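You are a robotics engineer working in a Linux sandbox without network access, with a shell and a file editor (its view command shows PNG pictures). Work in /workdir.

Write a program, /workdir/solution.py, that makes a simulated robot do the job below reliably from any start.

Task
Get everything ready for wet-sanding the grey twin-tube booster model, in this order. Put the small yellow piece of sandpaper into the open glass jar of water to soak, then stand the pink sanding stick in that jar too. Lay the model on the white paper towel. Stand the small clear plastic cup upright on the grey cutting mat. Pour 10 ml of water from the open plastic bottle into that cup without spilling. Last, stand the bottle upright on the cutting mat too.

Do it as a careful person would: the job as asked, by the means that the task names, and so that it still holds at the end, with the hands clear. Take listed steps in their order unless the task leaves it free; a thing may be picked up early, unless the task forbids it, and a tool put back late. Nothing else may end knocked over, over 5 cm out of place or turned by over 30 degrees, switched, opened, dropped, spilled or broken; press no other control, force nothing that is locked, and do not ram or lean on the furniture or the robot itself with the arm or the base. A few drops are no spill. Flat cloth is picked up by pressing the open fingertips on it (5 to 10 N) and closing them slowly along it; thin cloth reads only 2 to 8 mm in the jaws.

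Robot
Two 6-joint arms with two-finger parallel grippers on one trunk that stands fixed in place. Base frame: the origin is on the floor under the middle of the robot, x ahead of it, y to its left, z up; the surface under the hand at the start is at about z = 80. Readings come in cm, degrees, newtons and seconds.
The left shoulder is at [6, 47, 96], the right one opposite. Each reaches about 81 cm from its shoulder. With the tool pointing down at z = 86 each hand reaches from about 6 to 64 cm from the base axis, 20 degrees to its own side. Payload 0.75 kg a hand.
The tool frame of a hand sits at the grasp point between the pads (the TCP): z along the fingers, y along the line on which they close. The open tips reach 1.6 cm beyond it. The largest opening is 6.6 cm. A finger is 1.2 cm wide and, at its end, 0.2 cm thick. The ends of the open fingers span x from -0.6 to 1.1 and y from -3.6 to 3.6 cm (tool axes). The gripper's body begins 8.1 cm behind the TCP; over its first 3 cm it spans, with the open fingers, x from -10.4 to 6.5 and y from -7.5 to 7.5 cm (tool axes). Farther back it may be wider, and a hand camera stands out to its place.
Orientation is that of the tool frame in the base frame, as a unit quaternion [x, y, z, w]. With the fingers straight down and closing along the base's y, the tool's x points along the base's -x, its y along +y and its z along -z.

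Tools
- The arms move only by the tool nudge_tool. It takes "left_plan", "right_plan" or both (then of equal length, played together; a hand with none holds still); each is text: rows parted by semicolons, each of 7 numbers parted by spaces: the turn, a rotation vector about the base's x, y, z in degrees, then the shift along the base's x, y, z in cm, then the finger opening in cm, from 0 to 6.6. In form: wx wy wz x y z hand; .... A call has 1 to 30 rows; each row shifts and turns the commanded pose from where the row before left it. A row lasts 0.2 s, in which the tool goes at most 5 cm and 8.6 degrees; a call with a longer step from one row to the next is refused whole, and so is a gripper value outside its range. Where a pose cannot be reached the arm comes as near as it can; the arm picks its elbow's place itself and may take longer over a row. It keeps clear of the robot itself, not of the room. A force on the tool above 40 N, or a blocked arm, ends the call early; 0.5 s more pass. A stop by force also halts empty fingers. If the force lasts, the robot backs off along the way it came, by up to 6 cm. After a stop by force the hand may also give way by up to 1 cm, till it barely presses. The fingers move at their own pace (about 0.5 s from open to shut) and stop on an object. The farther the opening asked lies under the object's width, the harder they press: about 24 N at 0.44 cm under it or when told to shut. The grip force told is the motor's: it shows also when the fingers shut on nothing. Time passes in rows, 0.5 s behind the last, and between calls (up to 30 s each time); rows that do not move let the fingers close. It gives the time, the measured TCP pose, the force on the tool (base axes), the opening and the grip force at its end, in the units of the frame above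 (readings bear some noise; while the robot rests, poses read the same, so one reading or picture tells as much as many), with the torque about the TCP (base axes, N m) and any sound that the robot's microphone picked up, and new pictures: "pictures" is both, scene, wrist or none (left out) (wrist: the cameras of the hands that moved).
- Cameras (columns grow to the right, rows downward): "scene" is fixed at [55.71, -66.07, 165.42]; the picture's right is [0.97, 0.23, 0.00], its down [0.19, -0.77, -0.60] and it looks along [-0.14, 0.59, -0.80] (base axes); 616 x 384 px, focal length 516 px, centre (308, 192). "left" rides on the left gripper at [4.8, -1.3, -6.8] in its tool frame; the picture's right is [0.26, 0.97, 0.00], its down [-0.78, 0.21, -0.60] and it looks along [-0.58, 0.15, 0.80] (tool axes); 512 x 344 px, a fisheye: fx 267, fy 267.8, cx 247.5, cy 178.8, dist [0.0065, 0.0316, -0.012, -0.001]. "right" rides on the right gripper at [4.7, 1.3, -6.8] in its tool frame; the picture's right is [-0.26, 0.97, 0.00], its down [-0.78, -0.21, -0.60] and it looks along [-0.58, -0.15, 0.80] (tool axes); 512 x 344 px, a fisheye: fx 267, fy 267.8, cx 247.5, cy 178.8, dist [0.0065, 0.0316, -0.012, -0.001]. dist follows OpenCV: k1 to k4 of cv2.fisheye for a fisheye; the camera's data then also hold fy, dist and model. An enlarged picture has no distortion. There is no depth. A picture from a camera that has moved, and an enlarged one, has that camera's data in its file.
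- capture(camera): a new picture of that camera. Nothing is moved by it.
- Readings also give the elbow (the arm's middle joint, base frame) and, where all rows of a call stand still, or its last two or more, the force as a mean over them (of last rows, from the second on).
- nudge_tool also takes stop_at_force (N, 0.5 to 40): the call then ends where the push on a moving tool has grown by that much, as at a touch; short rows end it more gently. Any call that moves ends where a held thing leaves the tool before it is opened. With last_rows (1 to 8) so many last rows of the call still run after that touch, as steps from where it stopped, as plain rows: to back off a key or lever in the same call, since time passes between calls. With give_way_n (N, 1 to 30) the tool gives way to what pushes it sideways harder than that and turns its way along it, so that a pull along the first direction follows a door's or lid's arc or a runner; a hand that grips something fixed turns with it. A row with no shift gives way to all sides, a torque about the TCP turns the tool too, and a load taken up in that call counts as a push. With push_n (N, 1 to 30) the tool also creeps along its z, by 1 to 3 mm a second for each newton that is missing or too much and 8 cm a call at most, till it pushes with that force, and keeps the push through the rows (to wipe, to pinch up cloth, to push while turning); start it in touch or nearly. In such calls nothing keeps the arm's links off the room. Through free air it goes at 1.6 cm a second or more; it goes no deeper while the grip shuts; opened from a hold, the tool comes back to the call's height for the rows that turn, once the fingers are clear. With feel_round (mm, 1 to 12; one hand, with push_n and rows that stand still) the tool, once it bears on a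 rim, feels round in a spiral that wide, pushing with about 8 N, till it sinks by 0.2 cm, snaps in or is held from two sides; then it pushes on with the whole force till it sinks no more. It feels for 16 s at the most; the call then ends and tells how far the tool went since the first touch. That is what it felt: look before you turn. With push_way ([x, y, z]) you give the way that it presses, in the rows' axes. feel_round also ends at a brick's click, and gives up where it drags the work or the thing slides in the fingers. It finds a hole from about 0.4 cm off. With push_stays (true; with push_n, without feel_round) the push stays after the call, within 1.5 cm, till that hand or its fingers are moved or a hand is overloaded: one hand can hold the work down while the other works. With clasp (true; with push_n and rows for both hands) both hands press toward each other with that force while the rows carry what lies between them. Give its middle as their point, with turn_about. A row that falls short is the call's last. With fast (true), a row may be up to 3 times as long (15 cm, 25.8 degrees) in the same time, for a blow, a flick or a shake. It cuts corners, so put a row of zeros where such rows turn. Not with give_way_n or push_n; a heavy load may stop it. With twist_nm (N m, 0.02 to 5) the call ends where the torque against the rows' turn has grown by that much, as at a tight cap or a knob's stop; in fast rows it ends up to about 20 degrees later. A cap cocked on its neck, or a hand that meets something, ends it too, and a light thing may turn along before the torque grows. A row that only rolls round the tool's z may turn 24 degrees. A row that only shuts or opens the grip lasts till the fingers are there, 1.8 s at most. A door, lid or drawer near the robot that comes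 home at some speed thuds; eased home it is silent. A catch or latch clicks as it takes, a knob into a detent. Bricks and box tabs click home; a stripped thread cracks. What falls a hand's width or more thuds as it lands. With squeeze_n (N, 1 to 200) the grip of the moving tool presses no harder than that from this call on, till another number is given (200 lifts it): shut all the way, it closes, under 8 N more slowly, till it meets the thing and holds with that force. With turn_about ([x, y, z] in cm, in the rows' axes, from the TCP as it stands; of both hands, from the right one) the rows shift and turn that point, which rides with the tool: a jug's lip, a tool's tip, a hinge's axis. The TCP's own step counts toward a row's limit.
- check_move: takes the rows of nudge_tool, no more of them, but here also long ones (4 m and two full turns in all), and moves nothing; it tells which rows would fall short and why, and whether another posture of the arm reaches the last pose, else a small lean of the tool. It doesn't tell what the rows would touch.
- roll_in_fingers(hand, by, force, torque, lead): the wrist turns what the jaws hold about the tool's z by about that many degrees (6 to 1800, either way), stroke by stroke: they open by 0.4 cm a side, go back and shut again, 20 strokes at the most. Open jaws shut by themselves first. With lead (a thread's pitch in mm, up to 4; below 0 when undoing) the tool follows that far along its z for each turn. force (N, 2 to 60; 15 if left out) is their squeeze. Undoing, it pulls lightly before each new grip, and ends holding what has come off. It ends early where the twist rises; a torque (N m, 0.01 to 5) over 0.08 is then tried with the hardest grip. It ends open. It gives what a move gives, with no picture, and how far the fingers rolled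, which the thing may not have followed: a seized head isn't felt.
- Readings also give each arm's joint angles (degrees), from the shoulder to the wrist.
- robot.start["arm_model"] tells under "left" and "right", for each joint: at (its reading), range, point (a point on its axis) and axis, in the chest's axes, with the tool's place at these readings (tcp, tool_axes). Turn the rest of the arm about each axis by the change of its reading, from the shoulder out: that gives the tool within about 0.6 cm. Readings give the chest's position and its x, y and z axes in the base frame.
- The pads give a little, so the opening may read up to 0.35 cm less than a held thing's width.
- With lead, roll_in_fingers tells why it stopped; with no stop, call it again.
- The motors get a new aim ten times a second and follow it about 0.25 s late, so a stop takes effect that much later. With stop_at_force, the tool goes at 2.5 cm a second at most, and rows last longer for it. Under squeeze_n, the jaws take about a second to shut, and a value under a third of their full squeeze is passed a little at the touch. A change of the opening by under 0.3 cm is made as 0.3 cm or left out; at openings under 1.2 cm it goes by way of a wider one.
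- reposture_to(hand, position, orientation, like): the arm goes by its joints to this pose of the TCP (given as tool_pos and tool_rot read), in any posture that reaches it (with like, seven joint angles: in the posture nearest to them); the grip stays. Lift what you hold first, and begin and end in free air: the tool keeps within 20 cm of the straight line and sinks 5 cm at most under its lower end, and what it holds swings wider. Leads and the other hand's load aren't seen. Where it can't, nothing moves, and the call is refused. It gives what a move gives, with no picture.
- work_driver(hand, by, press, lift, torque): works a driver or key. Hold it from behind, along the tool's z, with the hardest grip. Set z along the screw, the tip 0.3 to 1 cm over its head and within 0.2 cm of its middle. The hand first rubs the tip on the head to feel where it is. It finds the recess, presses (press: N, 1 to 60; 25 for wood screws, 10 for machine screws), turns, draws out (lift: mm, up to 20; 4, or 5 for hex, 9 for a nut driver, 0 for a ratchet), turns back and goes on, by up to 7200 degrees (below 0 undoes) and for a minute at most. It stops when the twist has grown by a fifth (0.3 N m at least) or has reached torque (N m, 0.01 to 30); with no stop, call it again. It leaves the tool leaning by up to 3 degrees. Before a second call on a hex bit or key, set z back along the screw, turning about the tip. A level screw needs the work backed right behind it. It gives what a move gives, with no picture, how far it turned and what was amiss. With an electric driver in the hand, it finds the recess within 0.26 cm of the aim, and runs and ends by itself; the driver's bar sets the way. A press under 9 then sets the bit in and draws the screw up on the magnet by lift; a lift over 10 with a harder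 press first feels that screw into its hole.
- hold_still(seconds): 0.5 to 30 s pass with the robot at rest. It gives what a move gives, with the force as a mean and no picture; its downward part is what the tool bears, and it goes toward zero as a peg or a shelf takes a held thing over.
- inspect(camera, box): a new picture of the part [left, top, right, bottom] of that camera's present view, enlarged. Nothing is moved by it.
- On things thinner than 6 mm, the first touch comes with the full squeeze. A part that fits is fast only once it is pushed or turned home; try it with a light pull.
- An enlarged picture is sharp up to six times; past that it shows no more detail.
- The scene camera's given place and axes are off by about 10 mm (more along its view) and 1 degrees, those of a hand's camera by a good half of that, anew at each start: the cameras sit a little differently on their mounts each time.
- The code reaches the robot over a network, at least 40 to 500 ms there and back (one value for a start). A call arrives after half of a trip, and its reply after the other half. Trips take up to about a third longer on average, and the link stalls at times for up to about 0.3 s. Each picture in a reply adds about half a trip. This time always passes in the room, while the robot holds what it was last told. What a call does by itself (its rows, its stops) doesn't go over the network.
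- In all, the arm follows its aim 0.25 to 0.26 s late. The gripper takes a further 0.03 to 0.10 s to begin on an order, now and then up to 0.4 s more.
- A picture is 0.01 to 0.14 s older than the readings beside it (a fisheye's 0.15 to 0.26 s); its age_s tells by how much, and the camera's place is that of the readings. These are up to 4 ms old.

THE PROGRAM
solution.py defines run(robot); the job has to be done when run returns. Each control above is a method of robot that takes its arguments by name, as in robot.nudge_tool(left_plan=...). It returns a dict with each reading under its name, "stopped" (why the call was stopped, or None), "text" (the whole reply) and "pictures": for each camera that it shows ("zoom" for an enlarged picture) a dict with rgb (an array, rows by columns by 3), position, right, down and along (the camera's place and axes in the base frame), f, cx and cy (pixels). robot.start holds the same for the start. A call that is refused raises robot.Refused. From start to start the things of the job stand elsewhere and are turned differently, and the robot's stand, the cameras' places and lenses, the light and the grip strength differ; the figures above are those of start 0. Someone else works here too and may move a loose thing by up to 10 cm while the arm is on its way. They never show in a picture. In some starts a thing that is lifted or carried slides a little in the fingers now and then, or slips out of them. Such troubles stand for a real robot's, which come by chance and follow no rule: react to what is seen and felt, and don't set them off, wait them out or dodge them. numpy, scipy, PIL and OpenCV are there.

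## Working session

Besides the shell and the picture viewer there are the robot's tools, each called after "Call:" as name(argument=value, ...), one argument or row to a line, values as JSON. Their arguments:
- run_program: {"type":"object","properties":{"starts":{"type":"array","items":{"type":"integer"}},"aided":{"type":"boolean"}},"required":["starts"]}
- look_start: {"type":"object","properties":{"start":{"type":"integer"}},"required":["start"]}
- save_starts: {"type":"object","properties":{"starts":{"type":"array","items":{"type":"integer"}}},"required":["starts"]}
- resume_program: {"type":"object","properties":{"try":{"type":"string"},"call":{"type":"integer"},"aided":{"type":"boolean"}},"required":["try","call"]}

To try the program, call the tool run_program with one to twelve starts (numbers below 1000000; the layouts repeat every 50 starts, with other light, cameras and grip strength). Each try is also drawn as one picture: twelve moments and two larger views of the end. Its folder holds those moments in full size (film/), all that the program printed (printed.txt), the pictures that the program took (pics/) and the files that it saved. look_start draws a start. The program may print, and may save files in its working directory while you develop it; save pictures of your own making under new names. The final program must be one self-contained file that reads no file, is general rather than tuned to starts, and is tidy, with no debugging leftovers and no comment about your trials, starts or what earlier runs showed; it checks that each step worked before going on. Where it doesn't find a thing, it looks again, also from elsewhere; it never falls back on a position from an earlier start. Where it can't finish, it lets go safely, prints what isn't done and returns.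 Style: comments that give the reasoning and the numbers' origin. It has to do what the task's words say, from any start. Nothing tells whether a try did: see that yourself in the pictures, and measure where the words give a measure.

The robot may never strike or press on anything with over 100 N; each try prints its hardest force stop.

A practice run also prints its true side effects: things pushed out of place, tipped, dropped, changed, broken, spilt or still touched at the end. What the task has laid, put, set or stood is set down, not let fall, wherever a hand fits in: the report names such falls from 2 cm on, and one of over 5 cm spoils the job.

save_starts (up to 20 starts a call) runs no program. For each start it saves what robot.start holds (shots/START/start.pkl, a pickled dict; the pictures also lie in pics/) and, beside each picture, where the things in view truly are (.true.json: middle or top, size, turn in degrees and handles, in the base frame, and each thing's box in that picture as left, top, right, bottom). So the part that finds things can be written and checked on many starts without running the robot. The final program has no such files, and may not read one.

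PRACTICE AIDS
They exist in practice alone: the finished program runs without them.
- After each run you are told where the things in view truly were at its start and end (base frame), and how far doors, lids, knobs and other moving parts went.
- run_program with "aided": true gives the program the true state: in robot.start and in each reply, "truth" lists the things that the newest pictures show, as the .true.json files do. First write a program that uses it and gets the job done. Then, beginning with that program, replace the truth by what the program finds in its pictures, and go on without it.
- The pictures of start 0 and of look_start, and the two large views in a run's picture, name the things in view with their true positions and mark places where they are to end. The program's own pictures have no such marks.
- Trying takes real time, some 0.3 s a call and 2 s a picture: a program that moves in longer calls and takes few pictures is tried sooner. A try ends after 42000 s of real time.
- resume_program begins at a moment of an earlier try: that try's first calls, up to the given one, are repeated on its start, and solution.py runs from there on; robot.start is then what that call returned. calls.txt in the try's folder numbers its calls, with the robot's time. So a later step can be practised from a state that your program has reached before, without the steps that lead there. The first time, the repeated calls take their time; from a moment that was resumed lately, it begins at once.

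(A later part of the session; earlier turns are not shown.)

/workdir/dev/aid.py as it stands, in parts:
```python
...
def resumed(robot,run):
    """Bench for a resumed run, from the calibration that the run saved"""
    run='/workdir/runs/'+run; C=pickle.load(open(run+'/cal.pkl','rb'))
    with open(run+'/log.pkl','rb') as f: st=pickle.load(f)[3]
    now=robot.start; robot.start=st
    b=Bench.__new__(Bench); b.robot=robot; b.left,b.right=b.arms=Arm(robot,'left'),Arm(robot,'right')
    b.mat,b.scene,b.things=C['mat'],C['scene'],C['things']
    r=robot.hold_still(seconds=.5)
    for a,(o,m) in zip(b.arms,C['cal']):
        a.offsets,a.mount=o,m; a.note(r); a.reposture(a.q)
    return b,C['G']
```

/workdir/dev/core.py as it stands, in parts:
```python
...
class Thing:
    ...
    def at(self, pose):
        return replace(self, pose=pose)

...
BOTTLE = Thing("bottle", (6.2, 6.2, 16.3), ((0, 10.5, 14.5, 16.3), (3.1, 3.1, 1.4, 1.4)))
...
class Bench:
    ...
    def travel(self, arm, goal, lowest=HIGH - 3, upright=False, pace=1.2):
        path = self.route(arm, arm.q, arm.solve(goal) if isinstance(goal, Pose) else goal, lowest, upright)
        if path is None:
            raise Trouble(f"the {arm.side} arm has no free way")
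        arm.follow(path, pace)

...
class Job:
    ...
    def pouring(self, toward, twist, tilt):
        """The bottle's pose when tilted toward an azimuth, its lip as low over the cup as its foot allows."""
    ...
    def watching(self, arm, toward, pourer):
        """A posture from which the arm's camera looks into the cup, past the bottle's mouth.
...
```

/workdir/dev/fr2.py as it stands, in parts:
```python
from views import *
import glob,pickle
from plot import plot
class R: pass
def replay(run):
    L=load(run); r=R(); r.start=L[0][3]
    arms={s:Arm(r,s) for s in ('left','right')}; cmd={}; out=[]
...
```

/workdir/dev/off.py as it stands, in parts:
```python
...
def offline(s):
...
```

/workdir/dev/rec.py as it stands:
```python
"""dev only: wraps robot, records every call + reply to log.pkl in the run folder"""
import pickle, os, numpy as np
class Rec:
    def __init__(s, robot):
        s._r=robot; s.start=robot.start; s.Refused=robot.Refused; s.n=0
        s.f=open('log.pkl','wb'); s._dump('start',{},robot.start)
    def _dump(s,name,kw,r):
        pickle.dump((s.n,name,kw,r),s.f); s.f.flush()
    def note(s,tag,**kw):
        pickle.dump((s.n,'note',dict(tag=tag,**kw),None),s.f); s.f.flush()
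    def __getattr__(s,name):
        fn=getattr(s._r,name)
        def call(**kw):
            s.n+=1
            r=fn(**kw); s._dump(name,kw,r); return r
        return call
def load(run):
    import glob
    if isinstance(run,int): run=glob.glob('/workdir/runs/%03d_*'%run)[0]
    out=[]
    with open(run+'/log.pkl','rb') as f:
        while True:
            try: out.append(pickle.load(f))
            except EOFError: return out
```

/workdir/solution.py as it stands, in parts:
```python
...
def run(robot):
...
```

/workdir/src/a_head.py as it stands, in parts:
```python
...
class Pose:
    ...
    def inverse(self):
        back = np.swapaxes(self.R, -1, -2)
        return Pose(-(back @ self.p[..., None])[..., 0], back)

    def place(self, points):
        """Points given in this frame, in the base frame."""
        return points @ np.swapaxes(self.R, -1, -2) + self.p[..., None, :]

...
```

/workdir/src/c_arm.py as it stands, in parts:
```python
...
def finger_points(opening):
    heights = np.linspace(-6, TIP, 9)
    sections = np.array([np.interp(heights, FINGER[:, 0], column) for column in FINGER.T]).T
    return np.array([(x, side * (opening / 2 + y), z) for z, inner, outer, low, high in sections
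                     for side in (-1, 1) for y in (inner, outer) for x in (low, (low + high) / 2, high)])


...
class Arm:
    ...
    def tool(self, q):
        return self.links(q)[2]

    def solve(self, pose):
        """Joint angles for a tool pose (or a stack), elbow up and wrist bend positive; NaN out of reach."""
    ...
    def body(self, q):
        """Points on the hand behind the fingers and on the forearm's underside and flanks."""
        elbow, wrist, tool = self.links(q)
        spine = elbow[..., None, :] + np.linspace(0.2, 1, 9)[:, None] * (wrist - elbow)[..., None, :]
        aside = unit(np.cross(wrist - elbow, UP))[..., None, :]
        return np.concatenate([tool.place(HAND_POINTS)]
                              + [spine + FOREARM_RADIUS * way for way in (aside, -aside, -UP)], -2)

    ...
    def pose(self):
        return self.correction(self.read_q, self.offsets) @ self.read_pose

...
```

Call:
resume_program(
  try="016_start3",
  call=182,
  aided=true,
)

```text
start 3: the program crashed; ended at 319 s after 0 calls; force stops 0; side effects: water bottle is still touched; picture: runs/017_start3/film.png
truly, at the start (base frame, cm): curled sandpaper middle [33.5, -16.5, 80.2], its own corners [[33.5, -13.6, 80.0], [30.8, -17.6, 80.0], [33.6, -19.4, 80.0], [36.2, -15.4, 80.0]], 100% lying open; rinse jar middle [41.7, -13.8, 83.7], turned -61.0 degrees; fine sanding stick middle [29.0, 6.8, 80.4], turned -133.0 degrees; twin booster model middle [60.3, -10.4, 81.8], turned -126.0 degrees; paper towel middle [41.0, -37.0, 80.0], its own corners [[32.4, -23.6, 80.3], [34.1, -51.4, 80.1], [49.6, -50.5, 80.0], [47.9, -22.6, 80.3]], 100% lying open; water cup middle [45.5, -2.8, 81.9], turned 175.0 degrees; cutting mat top [67.5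, -9.0, 80.2], turned -90.0 degrees; water bottle middle [38.4, 22.2, 88.1], turned 86.0 degrees; unpainted model wing middle [55.0, 22.5, 80.2], turned -95.0 degrees; cutting mat middle [67.2, -14.9, 80.1], turned -90.0 degrees; display base middle [58.0, -47.5, 81.0], turned -90.0 degrees; black clamp handle middle [62.5, 15.5, 80.7], turned to -0.0 degrees (shut 0.0, open 40.0); stirring stick middle [51.5, 32.0, 80.1], turned -87.0 degrees; spring clamp middle [63.7, 16.7, 80.6], turned -52.0 degrees
truly, at the end (base frame, cm): rinse jar middle [41.7, -13.6, 83.7], turned -59.0 degrees; fine sanding stick middle [42.2, -15.0, 87.0], turned -68.0 degrees; twin booster model middle [41.1, -36.8, 81.7], turned -86.0 degrees; paper towel middle [41.2, -37.0, 80.0], its own corners [[32.4, -23.7, 80.4], [34.5, -51.6, 80.1], [49.9, -50.4, 80.0], [47.8, -22.5, 80.3]], 100% lying open; water cup middle [55.5, 2.7, 82.1], turned 169.0 degrees; cutting mat top [67.5, -9.0, 80.2], turned -90.0 degrees; water bottle middle [38.5, 22.2, 92.4], turned 85.0 degrees; unpainted model wing middle [55.0, 22.5, 80.2], turned -95.0 degrees; stirring stick middle [51.5, 32.0, 80.1], turned -87.0 degrees; coarse sanding stick middle [57.5, 37.0, 80.4], turned -93.0 degrees; black clamp handle middle [62.5, 15.5, 80.7], turned to -0.0 degrees (shut 0.0, open 40.0); spring clamp middle [63.7, 16.7, 80.6], turned -52.0 degrees; shaker switch middle [59.8, 41.6, 83.2], turned to -13.0 degrees (shut -13.0, open 13.0); primed model wing middle [66.5, 29.0, 80.2], turned -82.0 degrees; masking tape strip middle [66.1, 32.0, 80.5], turned -82.0 degrees; paint shaker cord middle [46.6, 55.4, 80.7]
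truly, parts that move: black clamp handle turns from 0 (shut) to 40 (open) degrees: -0 at the start, -0 to -0 on the way, -0 at the end; shaker switch turns from -13 (shut) to 13 (open) degrees: -13 at the start, -13 to -13 on the way, -13 at the end
Traceback (most recent call last):
  File "solution.py", line 4, in run
    robot=Spy(robot); b,G=resumed(robot,'015_start3'); J=Job(b); a=b.left; a.opening=0; r=b.right
                          ~~~~~~~^^^^^^^^^^^^^^^^^^^^
  File "/workdir/dev/aid.py", line 36, in resumed
    b=Bench.__new__(Bench); b.robot=robot; b.left,b.right=b.arms=Arm(robot,'left'),Arm(robot,'right')
                                                                 ~~~^^^^^^^^^^^^^^
  File "/workdir/dev/core.py", line 374, in __init__
    self.camera = self.read_pose.inverse() @ View.of(robot.start["pictures"][side]).pose  # in the tool frame
                                                     ~~~~~~~~~~~~~~~~~~~~~~~^^^^^^
KeyError: 'left'
```

```bash
cd /workdir && python3 - <<'E'
s=open('dev/aid.py').read()
s=s.replace("    with open(run+'/log.pkl','rb') as f: st=pickle.load(f)[3]\n","""    import glob
    for other in sorted(glob.glob('/workdir/runs/*_'+run.split('_')[-1]+'/log.pkl')):
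        with open(other,'rb') as f: st=pickle.load(f)[3]
        if st['time']==0: break
""")
open('dev/aid.py','w').write(s)
E
cd dev; cat > t4.py <<'E'
from off import *
b=offline(3); J=Job(b); C=pickle.load(open('/workdir/runs/015_start3/cal.pkl','rb')); b.things.clear(); b.things.update(C['things']); h=C['h']; tw,tt=C['plan']; a=b.left; a.held=BOTTLE.at(h.inverse())
Q=a.solve(J.pouring(tw,tt,np.arange(0,97,8.))@h); T=a.tool(Q)
tree=cKDTree(np.concatenate([a.body(Q),T.place(finger_points(6.2)),T.place(a.held.points)],1).reshape(-1,3))
q,w=J.watching(b.right,tw,tree); print('watch',q,w); b.travel(b.right,q); print((b.right.pose@b.right.camera).p-b.things['cup'].pose.p)
E
python3 t4.py
```

```text
watch [ 31.21  45.14  48.63  52.62  48.95 133.71] -0.1618797185371912
[ 4.57 -8.59 27.68]
```

Call:
resume_program(
  try="016_start3",
  call=182,
  aided=true,
)

```text
start 3: the program ran to its end; ended at 385 s after 52 calls; force stops 0; side effects: water bottle tipped; water bottle is still touched; picture: runs/018_start3/film.png
truly, at the start (base frame, cm): curled sandpaper middle [33.5, -16.5, 80.2], its own corners [[33.5, -13.6, 80.0], [30.8, -17.6, 80.0], [33.6, -19.4, 80.0], [36.2, -15.4, 80.0]], 100% lying open; rinse jar middle [41.7, -13.8, 83.7], turned -61.0 degrees; fine sanding stick middle [29.0, 6.8, 80.4], turned -133.0 degrees; twin booster model middle [60.3, -10.4, 81.8], turned -126.0 degrees; paper towel middle [41.0, -37.0, 80.0], its own corners [[32.4, -23.6, 80.3], [34.1, -51.4, 80.1], [49.6, -50.5, 80.0], [47.9, -22.6, 80.3]], 100% lying open; water cup middle [45.5, -2.8, 81.9], turned 175.0 degrees; cutting mat top [67.5, -9.0, 80.2], turned -90.0 degrees; water bottle middle [38.4, 22.2, 88.1], turned 86.0 degrees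; unpainted model wing middle [55.0, 22.5, 80.2], turned -95.0 degrees; cutting mat middle [67.2, -14.9, 80.1], turned -90.0 degrees; display base middle [58.0, -47.5, 81.0], turned -90.0 degrees; black clamp handle middle [62.5, 15.5, 80.7], turned to -0.0 degrees (shut 0.0, open 40.0); stirring stick middle [51.5, 32.0, 80.1], turned -87.0 degrees; spring clamp middle [63.7, 16.7, 80.6], turned -52.0 degrees
truly, at the end (base frame, cm): rinse jar middle [41.7, -13.6, 83.7], turned -59.0 degrees; fine sanding stick middle [42.2, -15.0, 87.0], turned -68.0 degrees; twin booster model middle [41.1, -36.8, 81.7], turned -86.0 degrees; paper towel middle [41.2, -37.0, 80.0], its own corners [[32.4, -23.7, 80.4], [34.5, -51.6, 80.1], [49.9, -50.4, 80.0], [47.8, -22.5, 80.3]], 100% lying open; water cup middle [55.5, 2.7, 82.1], turned 169.0 degrees; cutting mat top [67.5, -9.0, 80.2], turned -90.0 degrees; water bottle middle [47.7, -1.6, 86.8], turned 83.0 degrees; black clamp handle middle [62.5, 15.5, 80.7], turned to -0.0 degrees (shut 0.0, open 40.0); cutting mat middle [67.2, -14.9, 80.1], turned -90.0 degrees; primer jar lid middle [77.8, 3.6, 85.3], turned -73.0 degrees; spring clamp middle [63.7, 16.7, 80.6], turned -52.0 degrees; primer jar middle [77.8, 3.6, 83.0], turned -73.0 degrees; unpainted model wing middle [55.0, 22.5, 80.2], turned -95.0 degrees; bottle cap middle [74.1, 15.2, 80.5], turned -90.0 degrees; stirring stick middle [51.5, 32.0, 80.1], turned -87.0 degrees; paint jar lid middle [85.9, 13.8, 83.7], turned 114.0 degrees
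truly, parts that move: black clamp handle turns from 0 (shut) to 40 (open) degrees: -0 at the start, -0 to -0 on the way, -0 at the end; shaker switch turns from -13 (shut) to 13 (open) degrees: -13 at the start, -13 to -13 on the way, -13 at the end
pour 30.0 24.802464692572784 0.5593517699017343 [-0.09 -0.4   8.38]
watch [ 31.21  45.14  48.63  52.62  48.95 133.71] -0.16140600177680847
cam [ 5.12 -9.1  27.12]
76.0 75.93 361.1 [-0.53 -0.26  6.76] 73 []
77.0 76.7 363.2 [-0.54 -0.27  6.43] 74 []
78.0 78.19 365.6 [-0.4  -0.38  6.17] 76 []
79.0 79.09 367.3 [-0.74 -0.2   5.55] 77 []
80.0 80.0 369.4 [-0.54 -0.25  5.6 ] 77 []
81.0 80.88 371.3 [-0.48 -0.31  5.34] 78 []
82.0 81.87 373.1 [-0.55 -0.31  5.15] 80 []
83.0 83.0 375.3 [-0.51 -0.3   4.97] 80 []
84.0 84.12 377.2 [-0.41 -0.27  5.51] 81 []
85.0 85.0 378.9 [-0.5  -0.27  5.21] 82 []
```

```bash
cd /workdir && ls -la . src dev runs | head -120 && wc -l src/*.py
```

```text
.:
total 36
drwxr-xr-x  8 agent agent 4096 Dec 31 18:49 .
drwxr-xr-x 22 root  root  4096 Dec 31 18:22 ..
drwxr-xr-x  3 agent agent 4096 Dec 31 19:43 dev
drwxr-xr-x  2 agent agent 4096 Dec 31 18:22 pics
drwxr-xr-x 30 agent agent 4096 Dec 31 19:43 runs
drwxr-xr-x 37 agent agent 4096 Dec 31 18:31 shots
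-rw-r--r--  1 agent agent 1821 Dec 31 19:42 solution.py
drwxr-xr-x  2 agent agent 4096 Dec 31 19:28 src
drwxr-xr-x  3 agent agent 4096 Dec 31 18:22 start0

dev:
total 85184
drwxr-xr-x 3 agent agent     4096 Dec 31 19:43 .
drwxr-xr-x 8 agent agent     4096 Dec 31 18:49 ..
drwxr-xr-x 2 agent agent     4096 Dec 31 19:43 __pycache__
-rw-r--r-- 1 agent agent     2172 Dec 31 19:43 aid.py
-rw-r--r-- 1 agent agent     2228 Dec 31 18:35 base.py
-rw-r--r-- 1 agent agent      152 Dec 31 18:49 build.py
-rw-r--r-- 1 agent agent     1527 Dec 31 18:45 carve.py
-rw-r--r-- 1 agent agent    48876 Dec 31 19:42 core.py
-rw-r--r-- 1 agent agent     2431 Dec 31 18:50 design.py
-rw-r--r-- 1 agent agent      500 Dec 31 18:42 fr.py
-rw-r--r-- 1 agent agent   352784 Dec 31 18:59 fr2.pkl
-rw-r--r-- 1 agent agent     1137 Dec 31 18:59 fr2.py
-rw-r--r-- 1 agent agent     1301 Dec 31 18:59 fr3.py
-rw-r--r-- 1 agent agent     2086 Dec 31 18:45 grip.py
-rw-r--r-- 1 agent agent 42466094 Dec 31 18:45 gripviews.pkl
-rw-r--r-- 1 agent agent     2333 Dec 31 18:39 kin.py
-rw-r--r-- 1 agent agent      721 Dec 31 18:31 lay2.py
-rw-r--r-- 1 agent agent      593 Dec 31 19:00 lay3.py
-rw-r--r-- 1 agent agent     1035 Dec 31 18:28 layouts.py
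-rw-r--r-- 1 agent agent  2687590 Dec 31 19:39 m.png
-rw-r--r-- 1 agent agent  2763104 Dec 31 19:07 m1.png
-rw-r--r-- 1 agent agent  1408244 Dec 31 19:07 m2.png
-rw-r--r-- 1 agent agent     4916 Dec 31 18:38 mat.py
-rw-r--r-- 1 agent agent 37366103 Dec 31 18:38 matfits.pkl
-rw-r--r-- 1 agent agent      650 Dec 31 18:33 mont.py
-rw-r--r-- 1 agent agent     2164 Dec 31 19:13 off.py
-rw-r--r-- 1 agent agent      604 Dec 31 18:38 ortho.py
-rw-r--r-- 1 agent agent     1399 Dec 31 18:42 plot.py
-rw-r--r-- 1 agent agent     1540 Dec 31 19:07 prof.py
-rw-r--r-- 1 agent agent      911 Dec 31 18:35 rec.py
-rw-r--r-- 1 agent agent      557 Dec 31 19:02 sv.py
-rw-r--r-- 1 agent agent      756 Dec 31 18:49 t1.py
-rw-r--r-- 1 agent agent      305 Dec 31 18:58 t2.py
-rw-r--r-- 1 agent agent     1459 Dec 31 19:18 t3.py
-rw-r--r-- 1 agent agent      526 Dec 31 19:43 t4.py
-rw-r--r-- 1 agent agent      601 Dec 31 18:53 views.py

runs:
total 120
drwxr-xr-x 30 agent agent 4096 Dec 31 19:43 .
drwxr-xr-x  8 agent agent 4096 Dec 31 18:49 ..
drwxr-xr-x  4 agent agent 4096 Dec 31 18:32 003_start0
drwxr-xr-x  4 agent agent 4096 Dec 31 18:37 004_start0
drwxr-xr-x  4 agent agent 4096 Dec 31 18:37 004_start1
drwxr-xr-x  4 agent agent 4096 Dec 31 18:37 004_start8
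drwxr-xr-x  4 agent agent 4096 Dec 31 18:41 005_start0
drwxr-xr-x  4 agent agent 4096 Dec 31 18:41 005_start8
drwxr-xr-x  4 agent agent 4096 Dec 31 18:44 006_start9
drwxr-xr-x  4 agent agent 4096 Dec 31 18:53 007_start0
drwxr-xr-x  4 agent agent 4096 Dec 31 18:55 008_start10
drwxr-xr-x  4 agent agent 4096 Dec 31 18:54 008_start11
drwxr-xr-x  4 agent agent 4096 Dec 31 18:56 008_start15
drwxr-xr-x  4 agent agent 4096 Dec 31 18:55 008_start17
drwxr-xr-x  4 agent agent 4096 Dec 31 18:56 008_start2
drwxr-xr-x  4 agent agent 4096 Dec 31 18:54 008_start22
drwxr-xr-x  4 agent agent 4096 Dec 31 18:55 008_start25
drwxr-xr-x  4 agent agent 4096 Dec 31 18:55 008_start34
drwxr-xr-x  4 agent agent 4096 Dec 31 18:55 008_start4
drwxr-xr-x  4 agent agent 4096 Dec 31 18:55 008_start7
drwxr-xr-x  4 agent agent 4096 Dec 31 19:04 009_start3
drwxr-xr-x  4 agent agent 4096 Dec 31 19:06 010_start3
drwxr-xr-x  4 agent agent 4096 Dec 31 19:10 011_start3
drwxr-xr-x  4 agent agent 4096 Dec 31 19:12 012_start3
drwxr-xr-x  4 agent agent 4096 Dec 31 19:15 013_start3
drwxr-xr-x  4 agent agent 4096 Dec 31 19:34 014_start3
drwxr-xr-x  4 agent agent 4096 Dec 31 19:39 015_start3
drwxr-xr-x  4 agent agent 4096 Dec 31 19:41 016_start3
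drwxr-xr-x  4 agent agent 4096 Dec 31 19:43 017_start3
drwxr-xr-x  4 agent agent 4096 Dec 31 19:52 018_start3

src:
total 68
drwxr-xr-x 2 agent agent  4096 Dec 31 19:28 .
drwxr-xr-x 8 agent agent  4096 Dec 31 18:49 ..
-rw-r--r-- 1 agent agent  7281 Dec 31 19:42 a_head.py
-rw-r--r-- 1 agent agent  5311 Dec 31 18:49 b_mat.py
-rw-r--r-- 1 agent agent 11399 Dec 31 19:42 c_arm.py
-rw-r--r-- 1 agent agent  2122 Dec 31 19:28 d_things.py
-rw-r--r-- 1 agent agent  9803 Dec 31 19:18 f_bench.py
-rw-r--r-- 1 agent agent 12960 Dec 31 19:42 g_job.py
  209 src/a_head.py
  111 src/b_mat.py
  225 src/c_arm.py
   55 src/d_things.py
  181 src/f_bench.py
  240 src/g_job.py
 1021 total
```

```bash
cd /workdir && cat src/a_head.py src/b_mat.py
```

```text
"""Get the bench ready for wet-sanding the booster model.

Units are cm, degrees and seconds, in the robot's base frame.
"""
import itertools
from dataclasses import dataclass, field, replace

import cv2
import numpy as np
from scipy.ndimage import gaussian_filter1d, map_coordinates
from scipy.optimize import least_squares
from scipy.spatial import cKDTree
from scipy.spatial.transform import Rotation


class Trouble(Exception):
    """A step did not work out; the message says what was seen or felt."""


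# ---------------------------------------------------------------- geometry

X, Y, UP = np.eye(3)
DOWNWARD = np.diag([-1.0, 1.0, -1.0])  # tool axes with the fingers straight down
TABLE = 80.0                           # given height of the bench
MAT_TOP = TABLE + 0.2


def turn(vector):
    """Rotation matrix (or stack of them) from a rotation vector in degrees."""
    return Rotation.from_rotvec(np.asarray(vector, float), degrees=True).as_matrix()


def turn_vector(matrix):
    return Rotation.from_matrix(matrix).as_rotvec(degrees=True)


def spin(axis, angle):
    """Rotation about coordinate axis 0, 1 or 2; the angle may be an array."""
    a = np.radians(angle)
    i, j = (axis + 1) % 3, (axis + 2) % 3
    matrix = np.zeros(np.shape(a) + (3, 3))
    matrix[..., axis, axis] = 1
    matrix[..., i, i] = matrix[..., j, j] = np.cos(a)
    matrix[..., j, i] = np.sin(a)
    matrix[..., i, j] = -np.sin(a)
    return matrix


def heading(angle):
    """Level unit vector with that azimuth."""
    return spin(2, angle)[..., 0]


def azimuth(vector):
    return np.degrees(np.arctan2(vector[..., 1], vector[..., 0]))


def wrap(angle, period=360):
    return (angle + period / 2) % period - period / 2


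def norm(vector):
    return np.linalg.norm(vector, axis=-1)


def unit(vector):
    return vector / (norm(vector)[..., None] + 1e-12)


def at_height(point, z):
    return np.array([point[0], point[1], z], float)


def leaning(toward, lean, roll=0.0):
    """Tool axes with the fingers leaning from the vertical toward an azimuth."""
    return spin(2, toward) @ spin(1, -np.asarray(lean, float)) @ DOWNWARD @ spin(2, roll)


def circle(radius, z, count=48):
    return heading(np.arange(count) * 360 / count) * radius + UP * z


def combinations(*choices):
    """One array per choice, together running through all their combinations."""
    return np.array(list(itertools.product(*choices)), float).T


@dataclass
class Pose:
    """A frame, or a stack of frames: origin p and axes R (as columns)."""
    p: np.ndarray
    R: np.ndarray

    def __matmul__(self, other):
        return Pose(self.p + (self.R @ other.p[..., None])[..., 0], self.R @ other.R)

    def __getitem__(self, index):
        return Pose(self.p[index], self.R[index])

    def inverse(self):
        back = np.swapaxes(self.R, -1, -2)
        return Pose(-(back @ self.p[..., None])[..., 0], back)

    def place(self, points):
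        """Points given in this frame, in the base frame."""
        return points @ np.swapaxes(self.R, -1, -2) + self.p[..., None, :]

    def shifted(self, shift):
        return Pose(self.p + shift, self.R)

    def backed(self, distance):
        """Drawn back along the fingers."""
        return Pose(self.p - self.R[..., 2] * distance, self.R)

    def toward(self, goal, step=1.0, angle_step=3.0):
        """Poses along the straight line to the goal, both ends included."""
        angle = turn_vector(goal.R @ self.R.T)
        count = int(max(norm(goal.p - self.p) / step, norm(angle) / angle_step)) + 2
        share = np.linspace(0, 1, count)[:, None]
        return Pose(self.p + share * (goal.p - self.p), turn(share * angle) @ self.R)


def small_pose(six):
    """Pose from a rotation vector and a shift."""
    return Pose(np.array(six[3:6], float), turn(six[:3]))


def flat_pose(x, y, z, yaw=0.0):
    return Pose(np.array([x, y, z], float), spin(2, yaw))


# ---------------------------------------------------------------- pictures

@dataclass
class View:
    """A picture with its lens and the camera's pose (x right, y down, z along)."""
    rgb: np.ndarray
    pose: Pose
    focal: np.ndarray
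    centre: np.ndarray
    fisheye: np.ndarray = None

    @classmethod
    def of(cls, picture):
        axes = np.stack([picture[k] for k in ("right", "down", "along")], 1)
        pose = Pose(np.array(picture["position"], float), Rotation.from_matrix(axes).as_matrix())
        focal = np.array([picture["f"], picture.get("fy", picture["f"])])
        return cls(picture["rgb"].astype(np.float32), pose, focal,
                   np.array([picture["cx"], picture["cy"]]),
                   picture["dist"] if picture.get("model") == "fisheye" else None)

    @property
    def grey(self):
        return cv2.cvtColor(self.rgb, cv2.COLOR_RGB2GRAY)

    def pixel(self, points):
        local = (points - self.pose.p) @ self.pose.R
        across, depth = local[..., :2], local[..., 2:]
        if self.fisheye is None:
            return across / np.maximum(depth, 1e-3) * self.focal + self.centre
        radius = norm(across)[..., None] + 1e-9
        angle = np.minimum(np.arctan2(radius, depth), 1.6)
        bent = angle * np.polyval([*self.fisheye[::-1], 1], angle ** 2)
        return across / radius * bent * self.focal + self.centre

    def inside(self, pixels, border=3):
        size = np.array(self.rgb.shape[1::-1])
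        return ((pixels >= border) & (pixels < size - 1 - border)).all(-1)

    def sample(self, image, points):
        """The image at a 2-d array of 3-d points; 0 outside the picture."""
        pixels = np.clip(self.pixel(points), -9, 9999).astype(np.float32)
        return cv2.remap(image, pixels[..., 0], pixels[..., 1], cv2.INTER_LINEAR)


def plane_grid(half_x, half_y, cell):
    """Points of a level grid round the origin, indexed [x, y]."""
    xs, ys = (np.arange(-round(h / cell), round(h / cell) + 1) * cell for h in (half_x, half_y))
    return np.stack(np.meshgrid(xs, ys, [0.0], indexing="ij"), -1)[:, :, 0]


def blur(image, sigma):
    return cv2.GaussianBlur(image, (0, 0), sigma)


def peak(values):
    """Fractional index and height of each row's largest inner value."""
    j = values[:, 1:-1].argmax(1) + 1
    before, top, after = (values[np.arange(len(j)), j + k] for k in (-1, 0, 1))
    return j + np.clip((before - after) / np.minimum(2 * (before - 2 * top + after), -1e-6), -0.5, 0.5), top


def crossings(view, points, normals, tangents):
    """For points on outlines: pixel, direction across the outline there, pixels per cm that way."""
    pixels = view.pixel(points)
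    along = unit(view.pixel(points + 0.02 * tangents) - pixels)
    across = along[:, ::-1] * [1, -1]
    scale = ((view.pixel(points + 0.02 * normals) - pixels) * across).sum(1) / 0.02
    return pixels, across * np.where(scale < 0, -1, 1)[:, None], np.abs(scale)


def profiles(image, pixels, across, offsets, width=1.5):
    """The image across each outline point at these pixel offsets, averaged a little along it."""
    spots = pixels[:, None] + offsets[..., None] * across[:, None]
    along = (across[:, ::-1] * [1, -1])[:, None]
    return sum(map_coordinates(image, np.moveaxis(spots + k * along, -1, 0)[::-1], order=1, mode="nearest")
               for k in (-width, 0, width)) / 3


# ---------------------------------------------------------------- the mat as a ruler

INCH = 2.54
MAT_HALF = np.array([16.55, 24.2])  # the "18 x 12" mat with its margins, measured
FINGER_GREY = 45                    # the robot is darker than this, the mat is lighter


def mat_marks():
    """Points on the mat's print, their normals (toward the lighter side) and which are thin lines.

    The print is an inch grid with concentric squares of 2, 4, 6 and 8 inches in the middle.
    """
    marks = []
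    for normal in (X, -X, Y, -Y):
        along = np.cross(UP, normal)
        for half, sign in ((1, 1), (2, -1), (3, 1), (4, -1)):
            marks += [((normal * half + along * t) * INCH, normal * sign, 0)
                      for t in np.arange(0.25 - half, half, 0.5)]
        reach, length = abs(normal[:2] @ MAT_HALF), abs(along[:2] @ MAT_HALF) - 1.6
        marks += [(normal * reach + along * t, normal, 0) for t in np.arange(-length, length, 1.5)]
    for normal, along, lines, length in ((X, Y, 5, 8), (Y, X, 8, 5)):
        marks += [((normal * i + along * t) * INCH, normal, 1) for i in range(-lines, lines + 1)
                  for t in np.arange(0.25 - length, length, 0.5) if max(abs(i), abs(t)) > 4.1]
    points, normals, thin = map(np.array, zip(*marks))
    return points, normals, thin.astype(bool)


MAT_POINTS, MAT_NORMALS, MAT_THIN = mat_marks()


def mat_is_light(points):
    """Where the squares' print, or the bench round the mat, is light."""
    ring = np.abs(points[..., :2]).max(-1) / INCH
    return ((ring < 4) & (ring % 2 > 1)) | (np.abs(points[..., :2]) > MAT_HALF).any(-1)


def match_mat(view, guess, reach, yaws):
    """The mat's rough pose in this view, by matching its light and dark areas."""
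    cell = 0.5
    pattern = mat_is_light(plane_grid(18, 26, cell)).astype(np.float32)
    pattern -= blur(pattern, 6)
    grid, grey, found = plane_grid(18 + reach, 26 + reach, cell), view.grey, []
    for yaw in yaws:
        frame = guess @ flat_pose(0, 0, 0, yaw)
        top = view.sample(grey, grid @ frame.R.T + frame.p)
        seen = (top > FINGER_GREY + 10).astype(np.float32)
        top = (top - blur(top * seen, 6) / (blur(seen, 6) + 1e-3)) * seen
        score = cv2.matchTemplate(top, pattern, cv2.TM_CCORR)
        i, j = np.unravel_index(score.argmax(), score.shape)
        found.append((score.max(), frame @ flat_pose(i * cell - reach, j * cell - reach, 0)))
    return max(found, key=lambda item: item[0])[1]


@dataclass
class MatSight:
    """Marks of the mat found in one picture."""
    view: View          # posed in the mat's frame
    points: np.ndarray
    pixels: np.ndarray
    across: np.ndarray
    share: float        # of the marks with an edge nearby, how many fit

    def misfit(self, camera):
        """Pixel distances from the marks, were the camera at this pose in the mat's frame."""
        return ((replace(self.view, pose=camera).pixel(self.points) - self.pixels) * self.across).sum(1)

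    @property
    def good(self):
        return len(self.points) > 130 and self.share > 0.75


def sight_mat(view, mat, reaches=(1.5, 1.2, 1.0, 0.6, 0.4, 0.25, 0.2)):
    """Fit the camera's pose to the print, searching less and less far (cm) round each mark."""
    view, grey = replace(view, pose=mat.inverse() @ view.pose), view.grey
    for reach in reaches:
        pixels, across, scale = crossings(view, MAT_POINTS, MAT_NORMALS, np.cross(MAT_NORMALS, UP))
        # The grid lines repeat each inch, so they only count once the search is shorter than half that.
        used = view.inside(pixels) & (~MAT_THIN | ((reach < 1.1) & (scale > 3)))
        span = np.maximum(reach * scale[used], 2.5)[:, None]
        offsets = np.linspace(-1, 1, 41) * span
        far_in, near_in, on, near_out, far_out = (
            profiles(grey, pixels[used], across[used], offsets + k) for k in (-2.2, -1.2, 0, 1.2, 2.2))
        line = (2 * on - far_in - far_out) * (np.abs(far_in - far_out) < 25)
        step = (near_out - near_in) * (np.minimum(near_in, far_in) > FINGER_GREY - 10)
        index, height = peak(np.where(MAT_THIN[used, None], line, step))
        found = pixels[used] + across[used] * (index[:, None] / 20 - 1) * span
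        clear = height > 12
        sight = MatSight(view, MAT_POINTS[used][clear], found[clear], across[used][clear], 0.0)
        if clear.sum() < 30:
            return sight
        fit = least_squares(lambda x: sight.misfit(view.pose @ small_pose(x)), np.zeros(6), loss="cauchy",
                            f_scale=max(0.4, 0.15 * np.median(span)), max_nfev=15)
        view = replace(view, pose=view.pose @ small_pose(fit.x))
    fits = np.abs(fit.fun) < 0.7
    return MatSight(view, sight.points[fits], sight.pixels[fits], sight.across[fits], fits.mean())


def find_mat(views):
    """The mat's pose, from whichever picture shows it best."""
    found = []
    for view in views:
        # Searched: any turn, within 30 cm of the middle of the arms' reach ahead.
        rough = match_mat(view, flat_pose(55, 0, MAT_TOP), 30, np.arange(-90, 90, 5))
        sight = sight_mat(view, rough)
        if sight.good:
            found.append((len(sight.points), rough))
    if not found:
        raise Trouble("the cutting mat is not to be seen")
    return max(found, key=lambda item: item[0])[1]
```

```bash
cd /workdir && cat src/c_arm.py src/d_things.py
```

```text
# ---------------------------------------------------------------- one arm

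JOINTS = [0, 1, 3, 4, 5, 6]  # the third of the seven read joints is fixed
WIDE_OPEN = 6.6
TIP = 1.6  # the fingertips' reach beyond the TCP
# A finger's cross-sections, measured on pictures of the hand: tool z, the inner and the outer face
# from the pad's plane, least and greatest x.
FINGER = np.array([[-6, 0.5, 2.8, -3.2, 3.0], [-4, 0.5, 2.5, -2.2, 2.4], [-2, 0.1, 1.7, -1.4, 1.7],
                   [0, 0.0, 0.9, -0.5, 1.2], [TIP, 0.0, 0.2, 0.0, 0.8]])
# The boxes behind the fingers, likewise: the rail, the block on its side, the camera, the wrist.
HAND_BOXES = [[(-3.3, 3), (-7.5, 7.5), (-10.8, -7)], [(-11.2, -4), (-2.4, 2.4), (-13.7, -9.5)],
              [(4, 6.5), (-2.6, 2.6), (-9.3, -7)], [(-2.6, 2.6), (-2.6, 2.6), (-22, -11)]]
FOREARM_RADIUS = 3.5


def box_points(ranges, spacing=2.0):
    return combinations(*(np.linspace(a, b, int((b - a) / spacing) + 2) for a, b in ranges)).T


def finger_points(opening):
    heights = np.linspace(-6, TIP, 9)
    sections = np.array([np.interp(heights, FINGER[:, 0], column) for column in FINGER.T]).T
    return np.array([(x, side * (opening / 2 + y), z) for z, inner, outer, low, high in sections
                     for side in (-1, 1) for y in (inner, outer) for x in (low, (low + high) / 2, high)])


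HAND_POINTS = np.vstack([box_points(box) for box in HAND_BOXES])


class Arm:
    """Kinematics, calibration and motion of one arm.

    Joint angles here are the true ones (reading plus calibrated offset), with the left arm's mirrored
    signs undone: waist, shoulder, elbow, forearm roll, wrist bend, tool roll.
    """

    def __init__(self, robot, side):
        self.robot, self.side = robot, side
        model = robot.start["arm_model"][side]
        self.outward = 1 if side == "left" else -1
        self.signs = np.array([-self.outward, 1, 1, -self.outward, 1, -self.outward])
        shoulder, elbow, wrist = np.array(model["point"])[[1, 3, 5]]
        self.shoulder = shoulder + np.round(robot.start["chest position"], 1)
        self.lengths = norm(np.diff([shoulder, elbow, wrist, model["tcp"]], axis=0))
        self.crook = np.degrees(np.arccos(unit(elbow - shoulder)[2])) - model["at"][1]
        self.limits = np.array(model["range"])[JOINTS]
        self.offsets = np.zeros(6)  # true joint angles less their readings
        self.mount = np.zeros(6)    # the hand camera's true pose in its given one
        self.extra_lead = np.zeros((2, 6))  # learnt on the way, see leads()
        self.opening = WIDE_OPEN
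        self.held = None            # the thing in the fingers, posed in the tool frame
        self.note(robot.start)
        self.aim = self.q - self.offsets
        self.camera = self.read_pose.inverse() @ View.of(robot.start["pictures"][side]).pose  # in the tool frame

    # -- kinematics

    def links(self, q):
        """Elbow, wrist and tool pose for joint angles (or a stack of them)."""
        waist = spin(2, q[..., 0])
        upper, fore = waist @ spin(1, q[..., 1] + self.crook), waist @ spin(1, q[..., 1] + q[..., 2])
        axes = fore @ spin(2, q[..., 3]) @ spin(1, q[..., 4]) @ spin(2, q[..., 5])
        elbow = self.shoulder + self.lengths[0] * upper[..., 2]
        wrist = elbow + self.lengths[1] * fore[..., 2]
        return elbow, wrist, Pose(wrist + self.lengths[2] * axes[..., 2], axes)

    def tool(self, q):
        return self.links(q)[2]

    def solve(self, pose):
        """Joint angles for a tool pose (or a stack), elbow up and wrist bend positive; NaN out of reach."""
        upper, fore, hand = self.lengths
        wrist = pose.p - hand * pose.R[..., 2] - self.shoulder
        cosine = (norm(wrist) ** 2 - upper ** 2 - fore ** 2) / (2 * upper * fore)
        bend = np.arccos(np.where(np.abs(cosine) <= 1, cosine, np.nan))
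        rise = (np.arctan2(norm(wrist[..., :2]), wrist[..., 2])
                - np.arctan2(fore * np.sin(bend), upper + fore * np.cos(bend)))
        waist, pitch, shoulder = azimuth(wrist), np.degrees(rise + bend), np.degrees(rise) - self.crook
        rest = np.swapaxes(spin(2, waist) @ spin(1, pitch), -1, -2) @ pose.R
        return np.stack([waist, shoulder, pitch - shoulder, azimuth(rest[..., 2]),
                         np.degrees(np.arccos(np.clip(rest[..., 2, 2], -1, 1))),
                         np.degrees(np.arctan2(rest[..., 2, 1], -rest[..., 2, 0]))], -1)

    def ease(self, q):
        """Degrees to the nearest joint limit, stretched elbow or straight wrist; below 0 is no use.

        Near the last two, small tool moves need big joint moves and friction reads as a large force.
        """
        room = np.minimum(q - self.limits[:, 0], self.limits[:, 1] - q).min(-1) - 12
        return np.nan_to_num(np.minimum(room, np.minimum(q[..., 2] - self.crook - 26, q[..., 4] - 11)), nan=-99)

    def body(self, q):
        """Points on the hand behind the fingers and on the forearm's underside and flanks."""
        elbow, wrist, tool = self.links(q)
        spine = elbow[..., None, :] + np.linspace(0.2, 1, 9)[:, None] * (wrist - elbow)[..., None, :]
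        aside = unit(np.cross(wrist - elbow, UP))[..., None, :]
        return np.concatenate([tool.place(HAND_POINTS)]
                              + [spine + FOREARM_RADIUS * way for way in (aside, -aside, -UP)], -2)

    # -- readings

    def note(self, reply):
        self.read_q = np.array(reply[self.side + "_joint angles"])[JOINTS] * self.signs
        self.read_pose = Pose(np.array(reply[self.side + "_tool_pos"]),
                              Rotation.from_quat(reply[self.side + "_tool_rot"]).as_matrix())
        self.width = reply[self.side + "_gripper_width"]
        self.time = reply["time"]

    def correction(self, read_q, offsets):
        """The rigid move from where the hand is read to where it truly is."""
        return self.tool(read_q + offsets) @ self.tool(read_q).inverse()

    @property
    def pose(self):
        return self.correction(self.read_q, self.offsets) @ self.read_pose

    @property
    def q(self):
        """True joint angles. They are read to 0.1 degrees only; the finer tool position trims them."""
        trim = np.linalg.lstsq(self.jacobian(self.read_q)[:3], self.read_pose.p - self.tool(self.read_q).p,
                               rcond=None)[0]
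        return self.read_q + self.offsets + trim

    def jacobian(self, q):
        """Tool shift (cm) and turn (degrees) for one degree of each joint."""
        here, there = self.tool(q), self.tool(q + 0.01 * np.eye(6))
        return np.hstack([there.p - here.p, turn_vector(there.R @ here.R.T)]).T / 0.01

    def true_view(self, picture):
        view = View.of(picture)
        return replace(view, pose=self.correction(self.read_q, self.offsets) @ view.pose @ small_pose(self.mount))

    # -- motion

    def send(self, aims, **options):
        """Play these joint aims, one a row, as the tool steps that nudge_tool takes."""
        poses = self.tool(np.vstack([self.aim, aims]))
        rows = []
        for k in range(len(aims)):
            step = np.r_[turn_vector(poses.R[k + 1] @ poses.R[k].T), poses.p[k + 1] - poses.p[k]]
            parts = int(max(norm(step[:3]) / 8.4, norm(step[3:]) / 4.9)) + 1  # a row's limits
            rows += [" ".join(f"{v:.4f}" for v in (*step / parts, self.opening))] * parts
        calls = -(-len(rows) // 30)
        for chunk in np.array_split(rows, calls):
            reply = self.robot.nudge_tool(**{self.side + "_plan": "; ".join(chunk)}, **options)
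            self.note(reply)
            if reply["stopped"]:
                self.aim = self.q - self.offsets
                raise Trouble(f"the {self.side} arm was stopped: {reply['stopped']}")
        self.aim = aims[-1]
        return reply

    def leads(self, q):
        """How far the aim must lead each joint to move it down (first row) or up its scale.

        Measured over many moves. Friction grows with the load, so lifting the shoulder takes a lead in
        proportion to the hand's reach, while in lowering it friction and weight cancel.
        """
        _, wrist, tool = self.links(q)
        reach = norm(((wrist + tool.p) / 2 - self.shoulder)[:2])
        return self.extra_lead + [[-0.2, -0.053 * reach, -1.05, -0.25, -0.3, -0.25],
                                  [0.2, 0.0, 0.25, 0.25, 0.25, 0.25]]

    def follow(self, path, pace=1.0, free=True, **options):
        """Move along a path of joint angles, leading each joint by its dead band.

        At pace 1 a row goes 3 cm or 6 degrees. In free air the miss at the end corrects the leads.
        """
        start, each = self.q, np.arange(6)
        path = np.vstack([start, path[1:]])
        shifts = norm(np.diff(self.tool(path).p, axis=0))
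        clock = np.r_[0, np.cumsum(np.maximum(shifts / 3, np.abs(np.diff(path, axis=0)).max(1) / 6) + 1e-6)]
        # Set off and arrive gently, so that water does not slop and nothing overshoots.
        share = np.linspace(0, 1, int(1.4 * clock[-1] / pace) + 2)
        share -= 0.1 * np.sin(2 * np.pi * share)
        wanted = np.stack([np.interp(share * clock[-1], clock, joint) for joint in path.T], 1)
        lead, stuck, aims = self.aim - (start - self.offsets), start, []
        moved, rising = np.zeros(6, bool), np.zeros(6, int)
        for q in wanted[1:]:
            moves = np.abs(q - stuck) > 0.05
            moved, rising = moved | moves, np.where(moves, q > stuck, rising)
            stuck = np.where(moves, q, stuck)
            aims.append(q - self.offsets + np.where(moved, self.leads(q)[rising, each], lead))
        reply = self.send(np.array(aims), **options)
        if free:
            self.extra_lead[rising, each] += 0.5 * np.clip(wanted[-1] - self.q, -1.5, 1.5) * moved
        return reply

    def line(self, goal, pace=1.0, **options):
        """Move the tool straight to a pose."""
        path = self.solve(self.pose.toward(goal))
        if np.isnan(path).any() or np.abs(np.diff(path, axis=0)).max() > 25:
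            raise Trouble(f"the {self.side} arm cannot go straight on from here")
        return self.follow(path, pace, **options)

    def settle(self, goal, within=0.1, tries=6):
        """Trim the tool onto a pose that it is already near; the miss that remains is returned."""
        for _ in range(tries):
            if norm(goal.p - self.pose.p) < within and norm(turn_vector(goal.R @ self.pose.R.T)) < 12 * within:
                break
            self.line(goal)
        return norm(goal.p - self.pose.p)

    def grip(self, opening, rows=3, **options):
        self.opening = opening
        self.send(np.tile(self.aim, (rows, 1)), **options)
        return self.width

    def reposture(self, q):
        """Go to a posture by the joints. That also makes the commanded pose known exactly."""
        aim = q - self.offsets
        goal = self.tool(aim)
        like = np.zeros(7)
        like[JOINTS] = aim * self.signs
        self.note(self.robot.reposture_to(hand=self.side, position=goal.p.tolist(), like=like.tolist(),
                                          orientation=Rotation.from_matrix(goal.R).as_quat().tolist()))
        self.aim = aim

    # -- the hand camera

    def picture(self):
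        """A picture as the camera gives it, once the arm has come to rest."""
        return self.send(self.aim[None], pictures="wrist")["pictures"][self.side]


# ---------------------------------------------------------------- the things

@dataclass
class Thing:
    """A box, or a round thing with that profile (heights, radii). Its frame is at the middle of its foot."""
    name: str
    size: tuple
    profile: tuple = None
    pose: Pose = None

    def at(self, pose):
        return replace(self, pose=pose)

    @property
    def height(self):
        return self.size[2]

    @property
    def middle(self):
        return self.pose.p + self.pose.R[:, 2] * self.height / 2

    def distance(self, points):
        half = np.array(self.size) / 2
        local = np.abs((points - self.middle) @ self.pose.R)
        beyond = (np.stack([norm(local[..., :2]), local[..., 2]], -1) - half[1:]) if self.profile else local - half
        return norm(np.maximum(beyond, 0)) + np.minimum(beyond.max(-1), 0)

    @property
    def points(self):
        """Points all over it, in the frame that its pose is given in."""
        length, width, height = self.size
        if self.profile:
            heights = np.linspace(0, height, int(height / 2) + 2)
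            local = np.vstack([np.zeros(3)] + [circle(np.interp(z, *self.profile), z, 10) for z in heights])
        else:
            local = box_points([(-length / 2, length / 2), (-width / 2, width / 2), (0, height)])
        return self.pose.place(local)


# The sizes were measured on the things themselves.
PAPER = Thing("sandpaper", (4.8, 3.3, 0.5))
FOLDED_PAPER = Thing(PAPER.name, (4.8, 1.2, 1.5))
STICK = Thing("sanding stick", (14.0, 1.9, 0.8))
MODEL = Thing("model", (22.2, 7.5, 3.3))
TOWEL = Thing("paper towel", (28.0, 15.5, 0.3))
JAR = Thing("jar", (6.0, 6.0, 7.4), ((0, 6.1, 6.6, 7.4), (3.0, 3.0, 2.75, 2.75)))
CUP = Thing("cup", (4.6, 4.6, 3.8), ((0, 3.8), (1.6, 2.3)))
BOTTLE = Thing("bottle", (6.2, 6.2, 16.3), ((0, 10.5, 14.5, 16.3), (3.1, 3.1, 1.4, 1.4)))
ARM_BASE = Thing("arm base", (20.0, 20.0, 20.0), ((0, 20), (10, 10)))
JAR_MOUTH = 2.5   # inner radius
JAR_FLOOR = 0.45  # thickness
TUBE_RADIUS = 1.65
TUBE_OFFSET = MODEL.size[1] / 2 - TUBE_RADIUS  # from the model's middle line to either tube's axis
```

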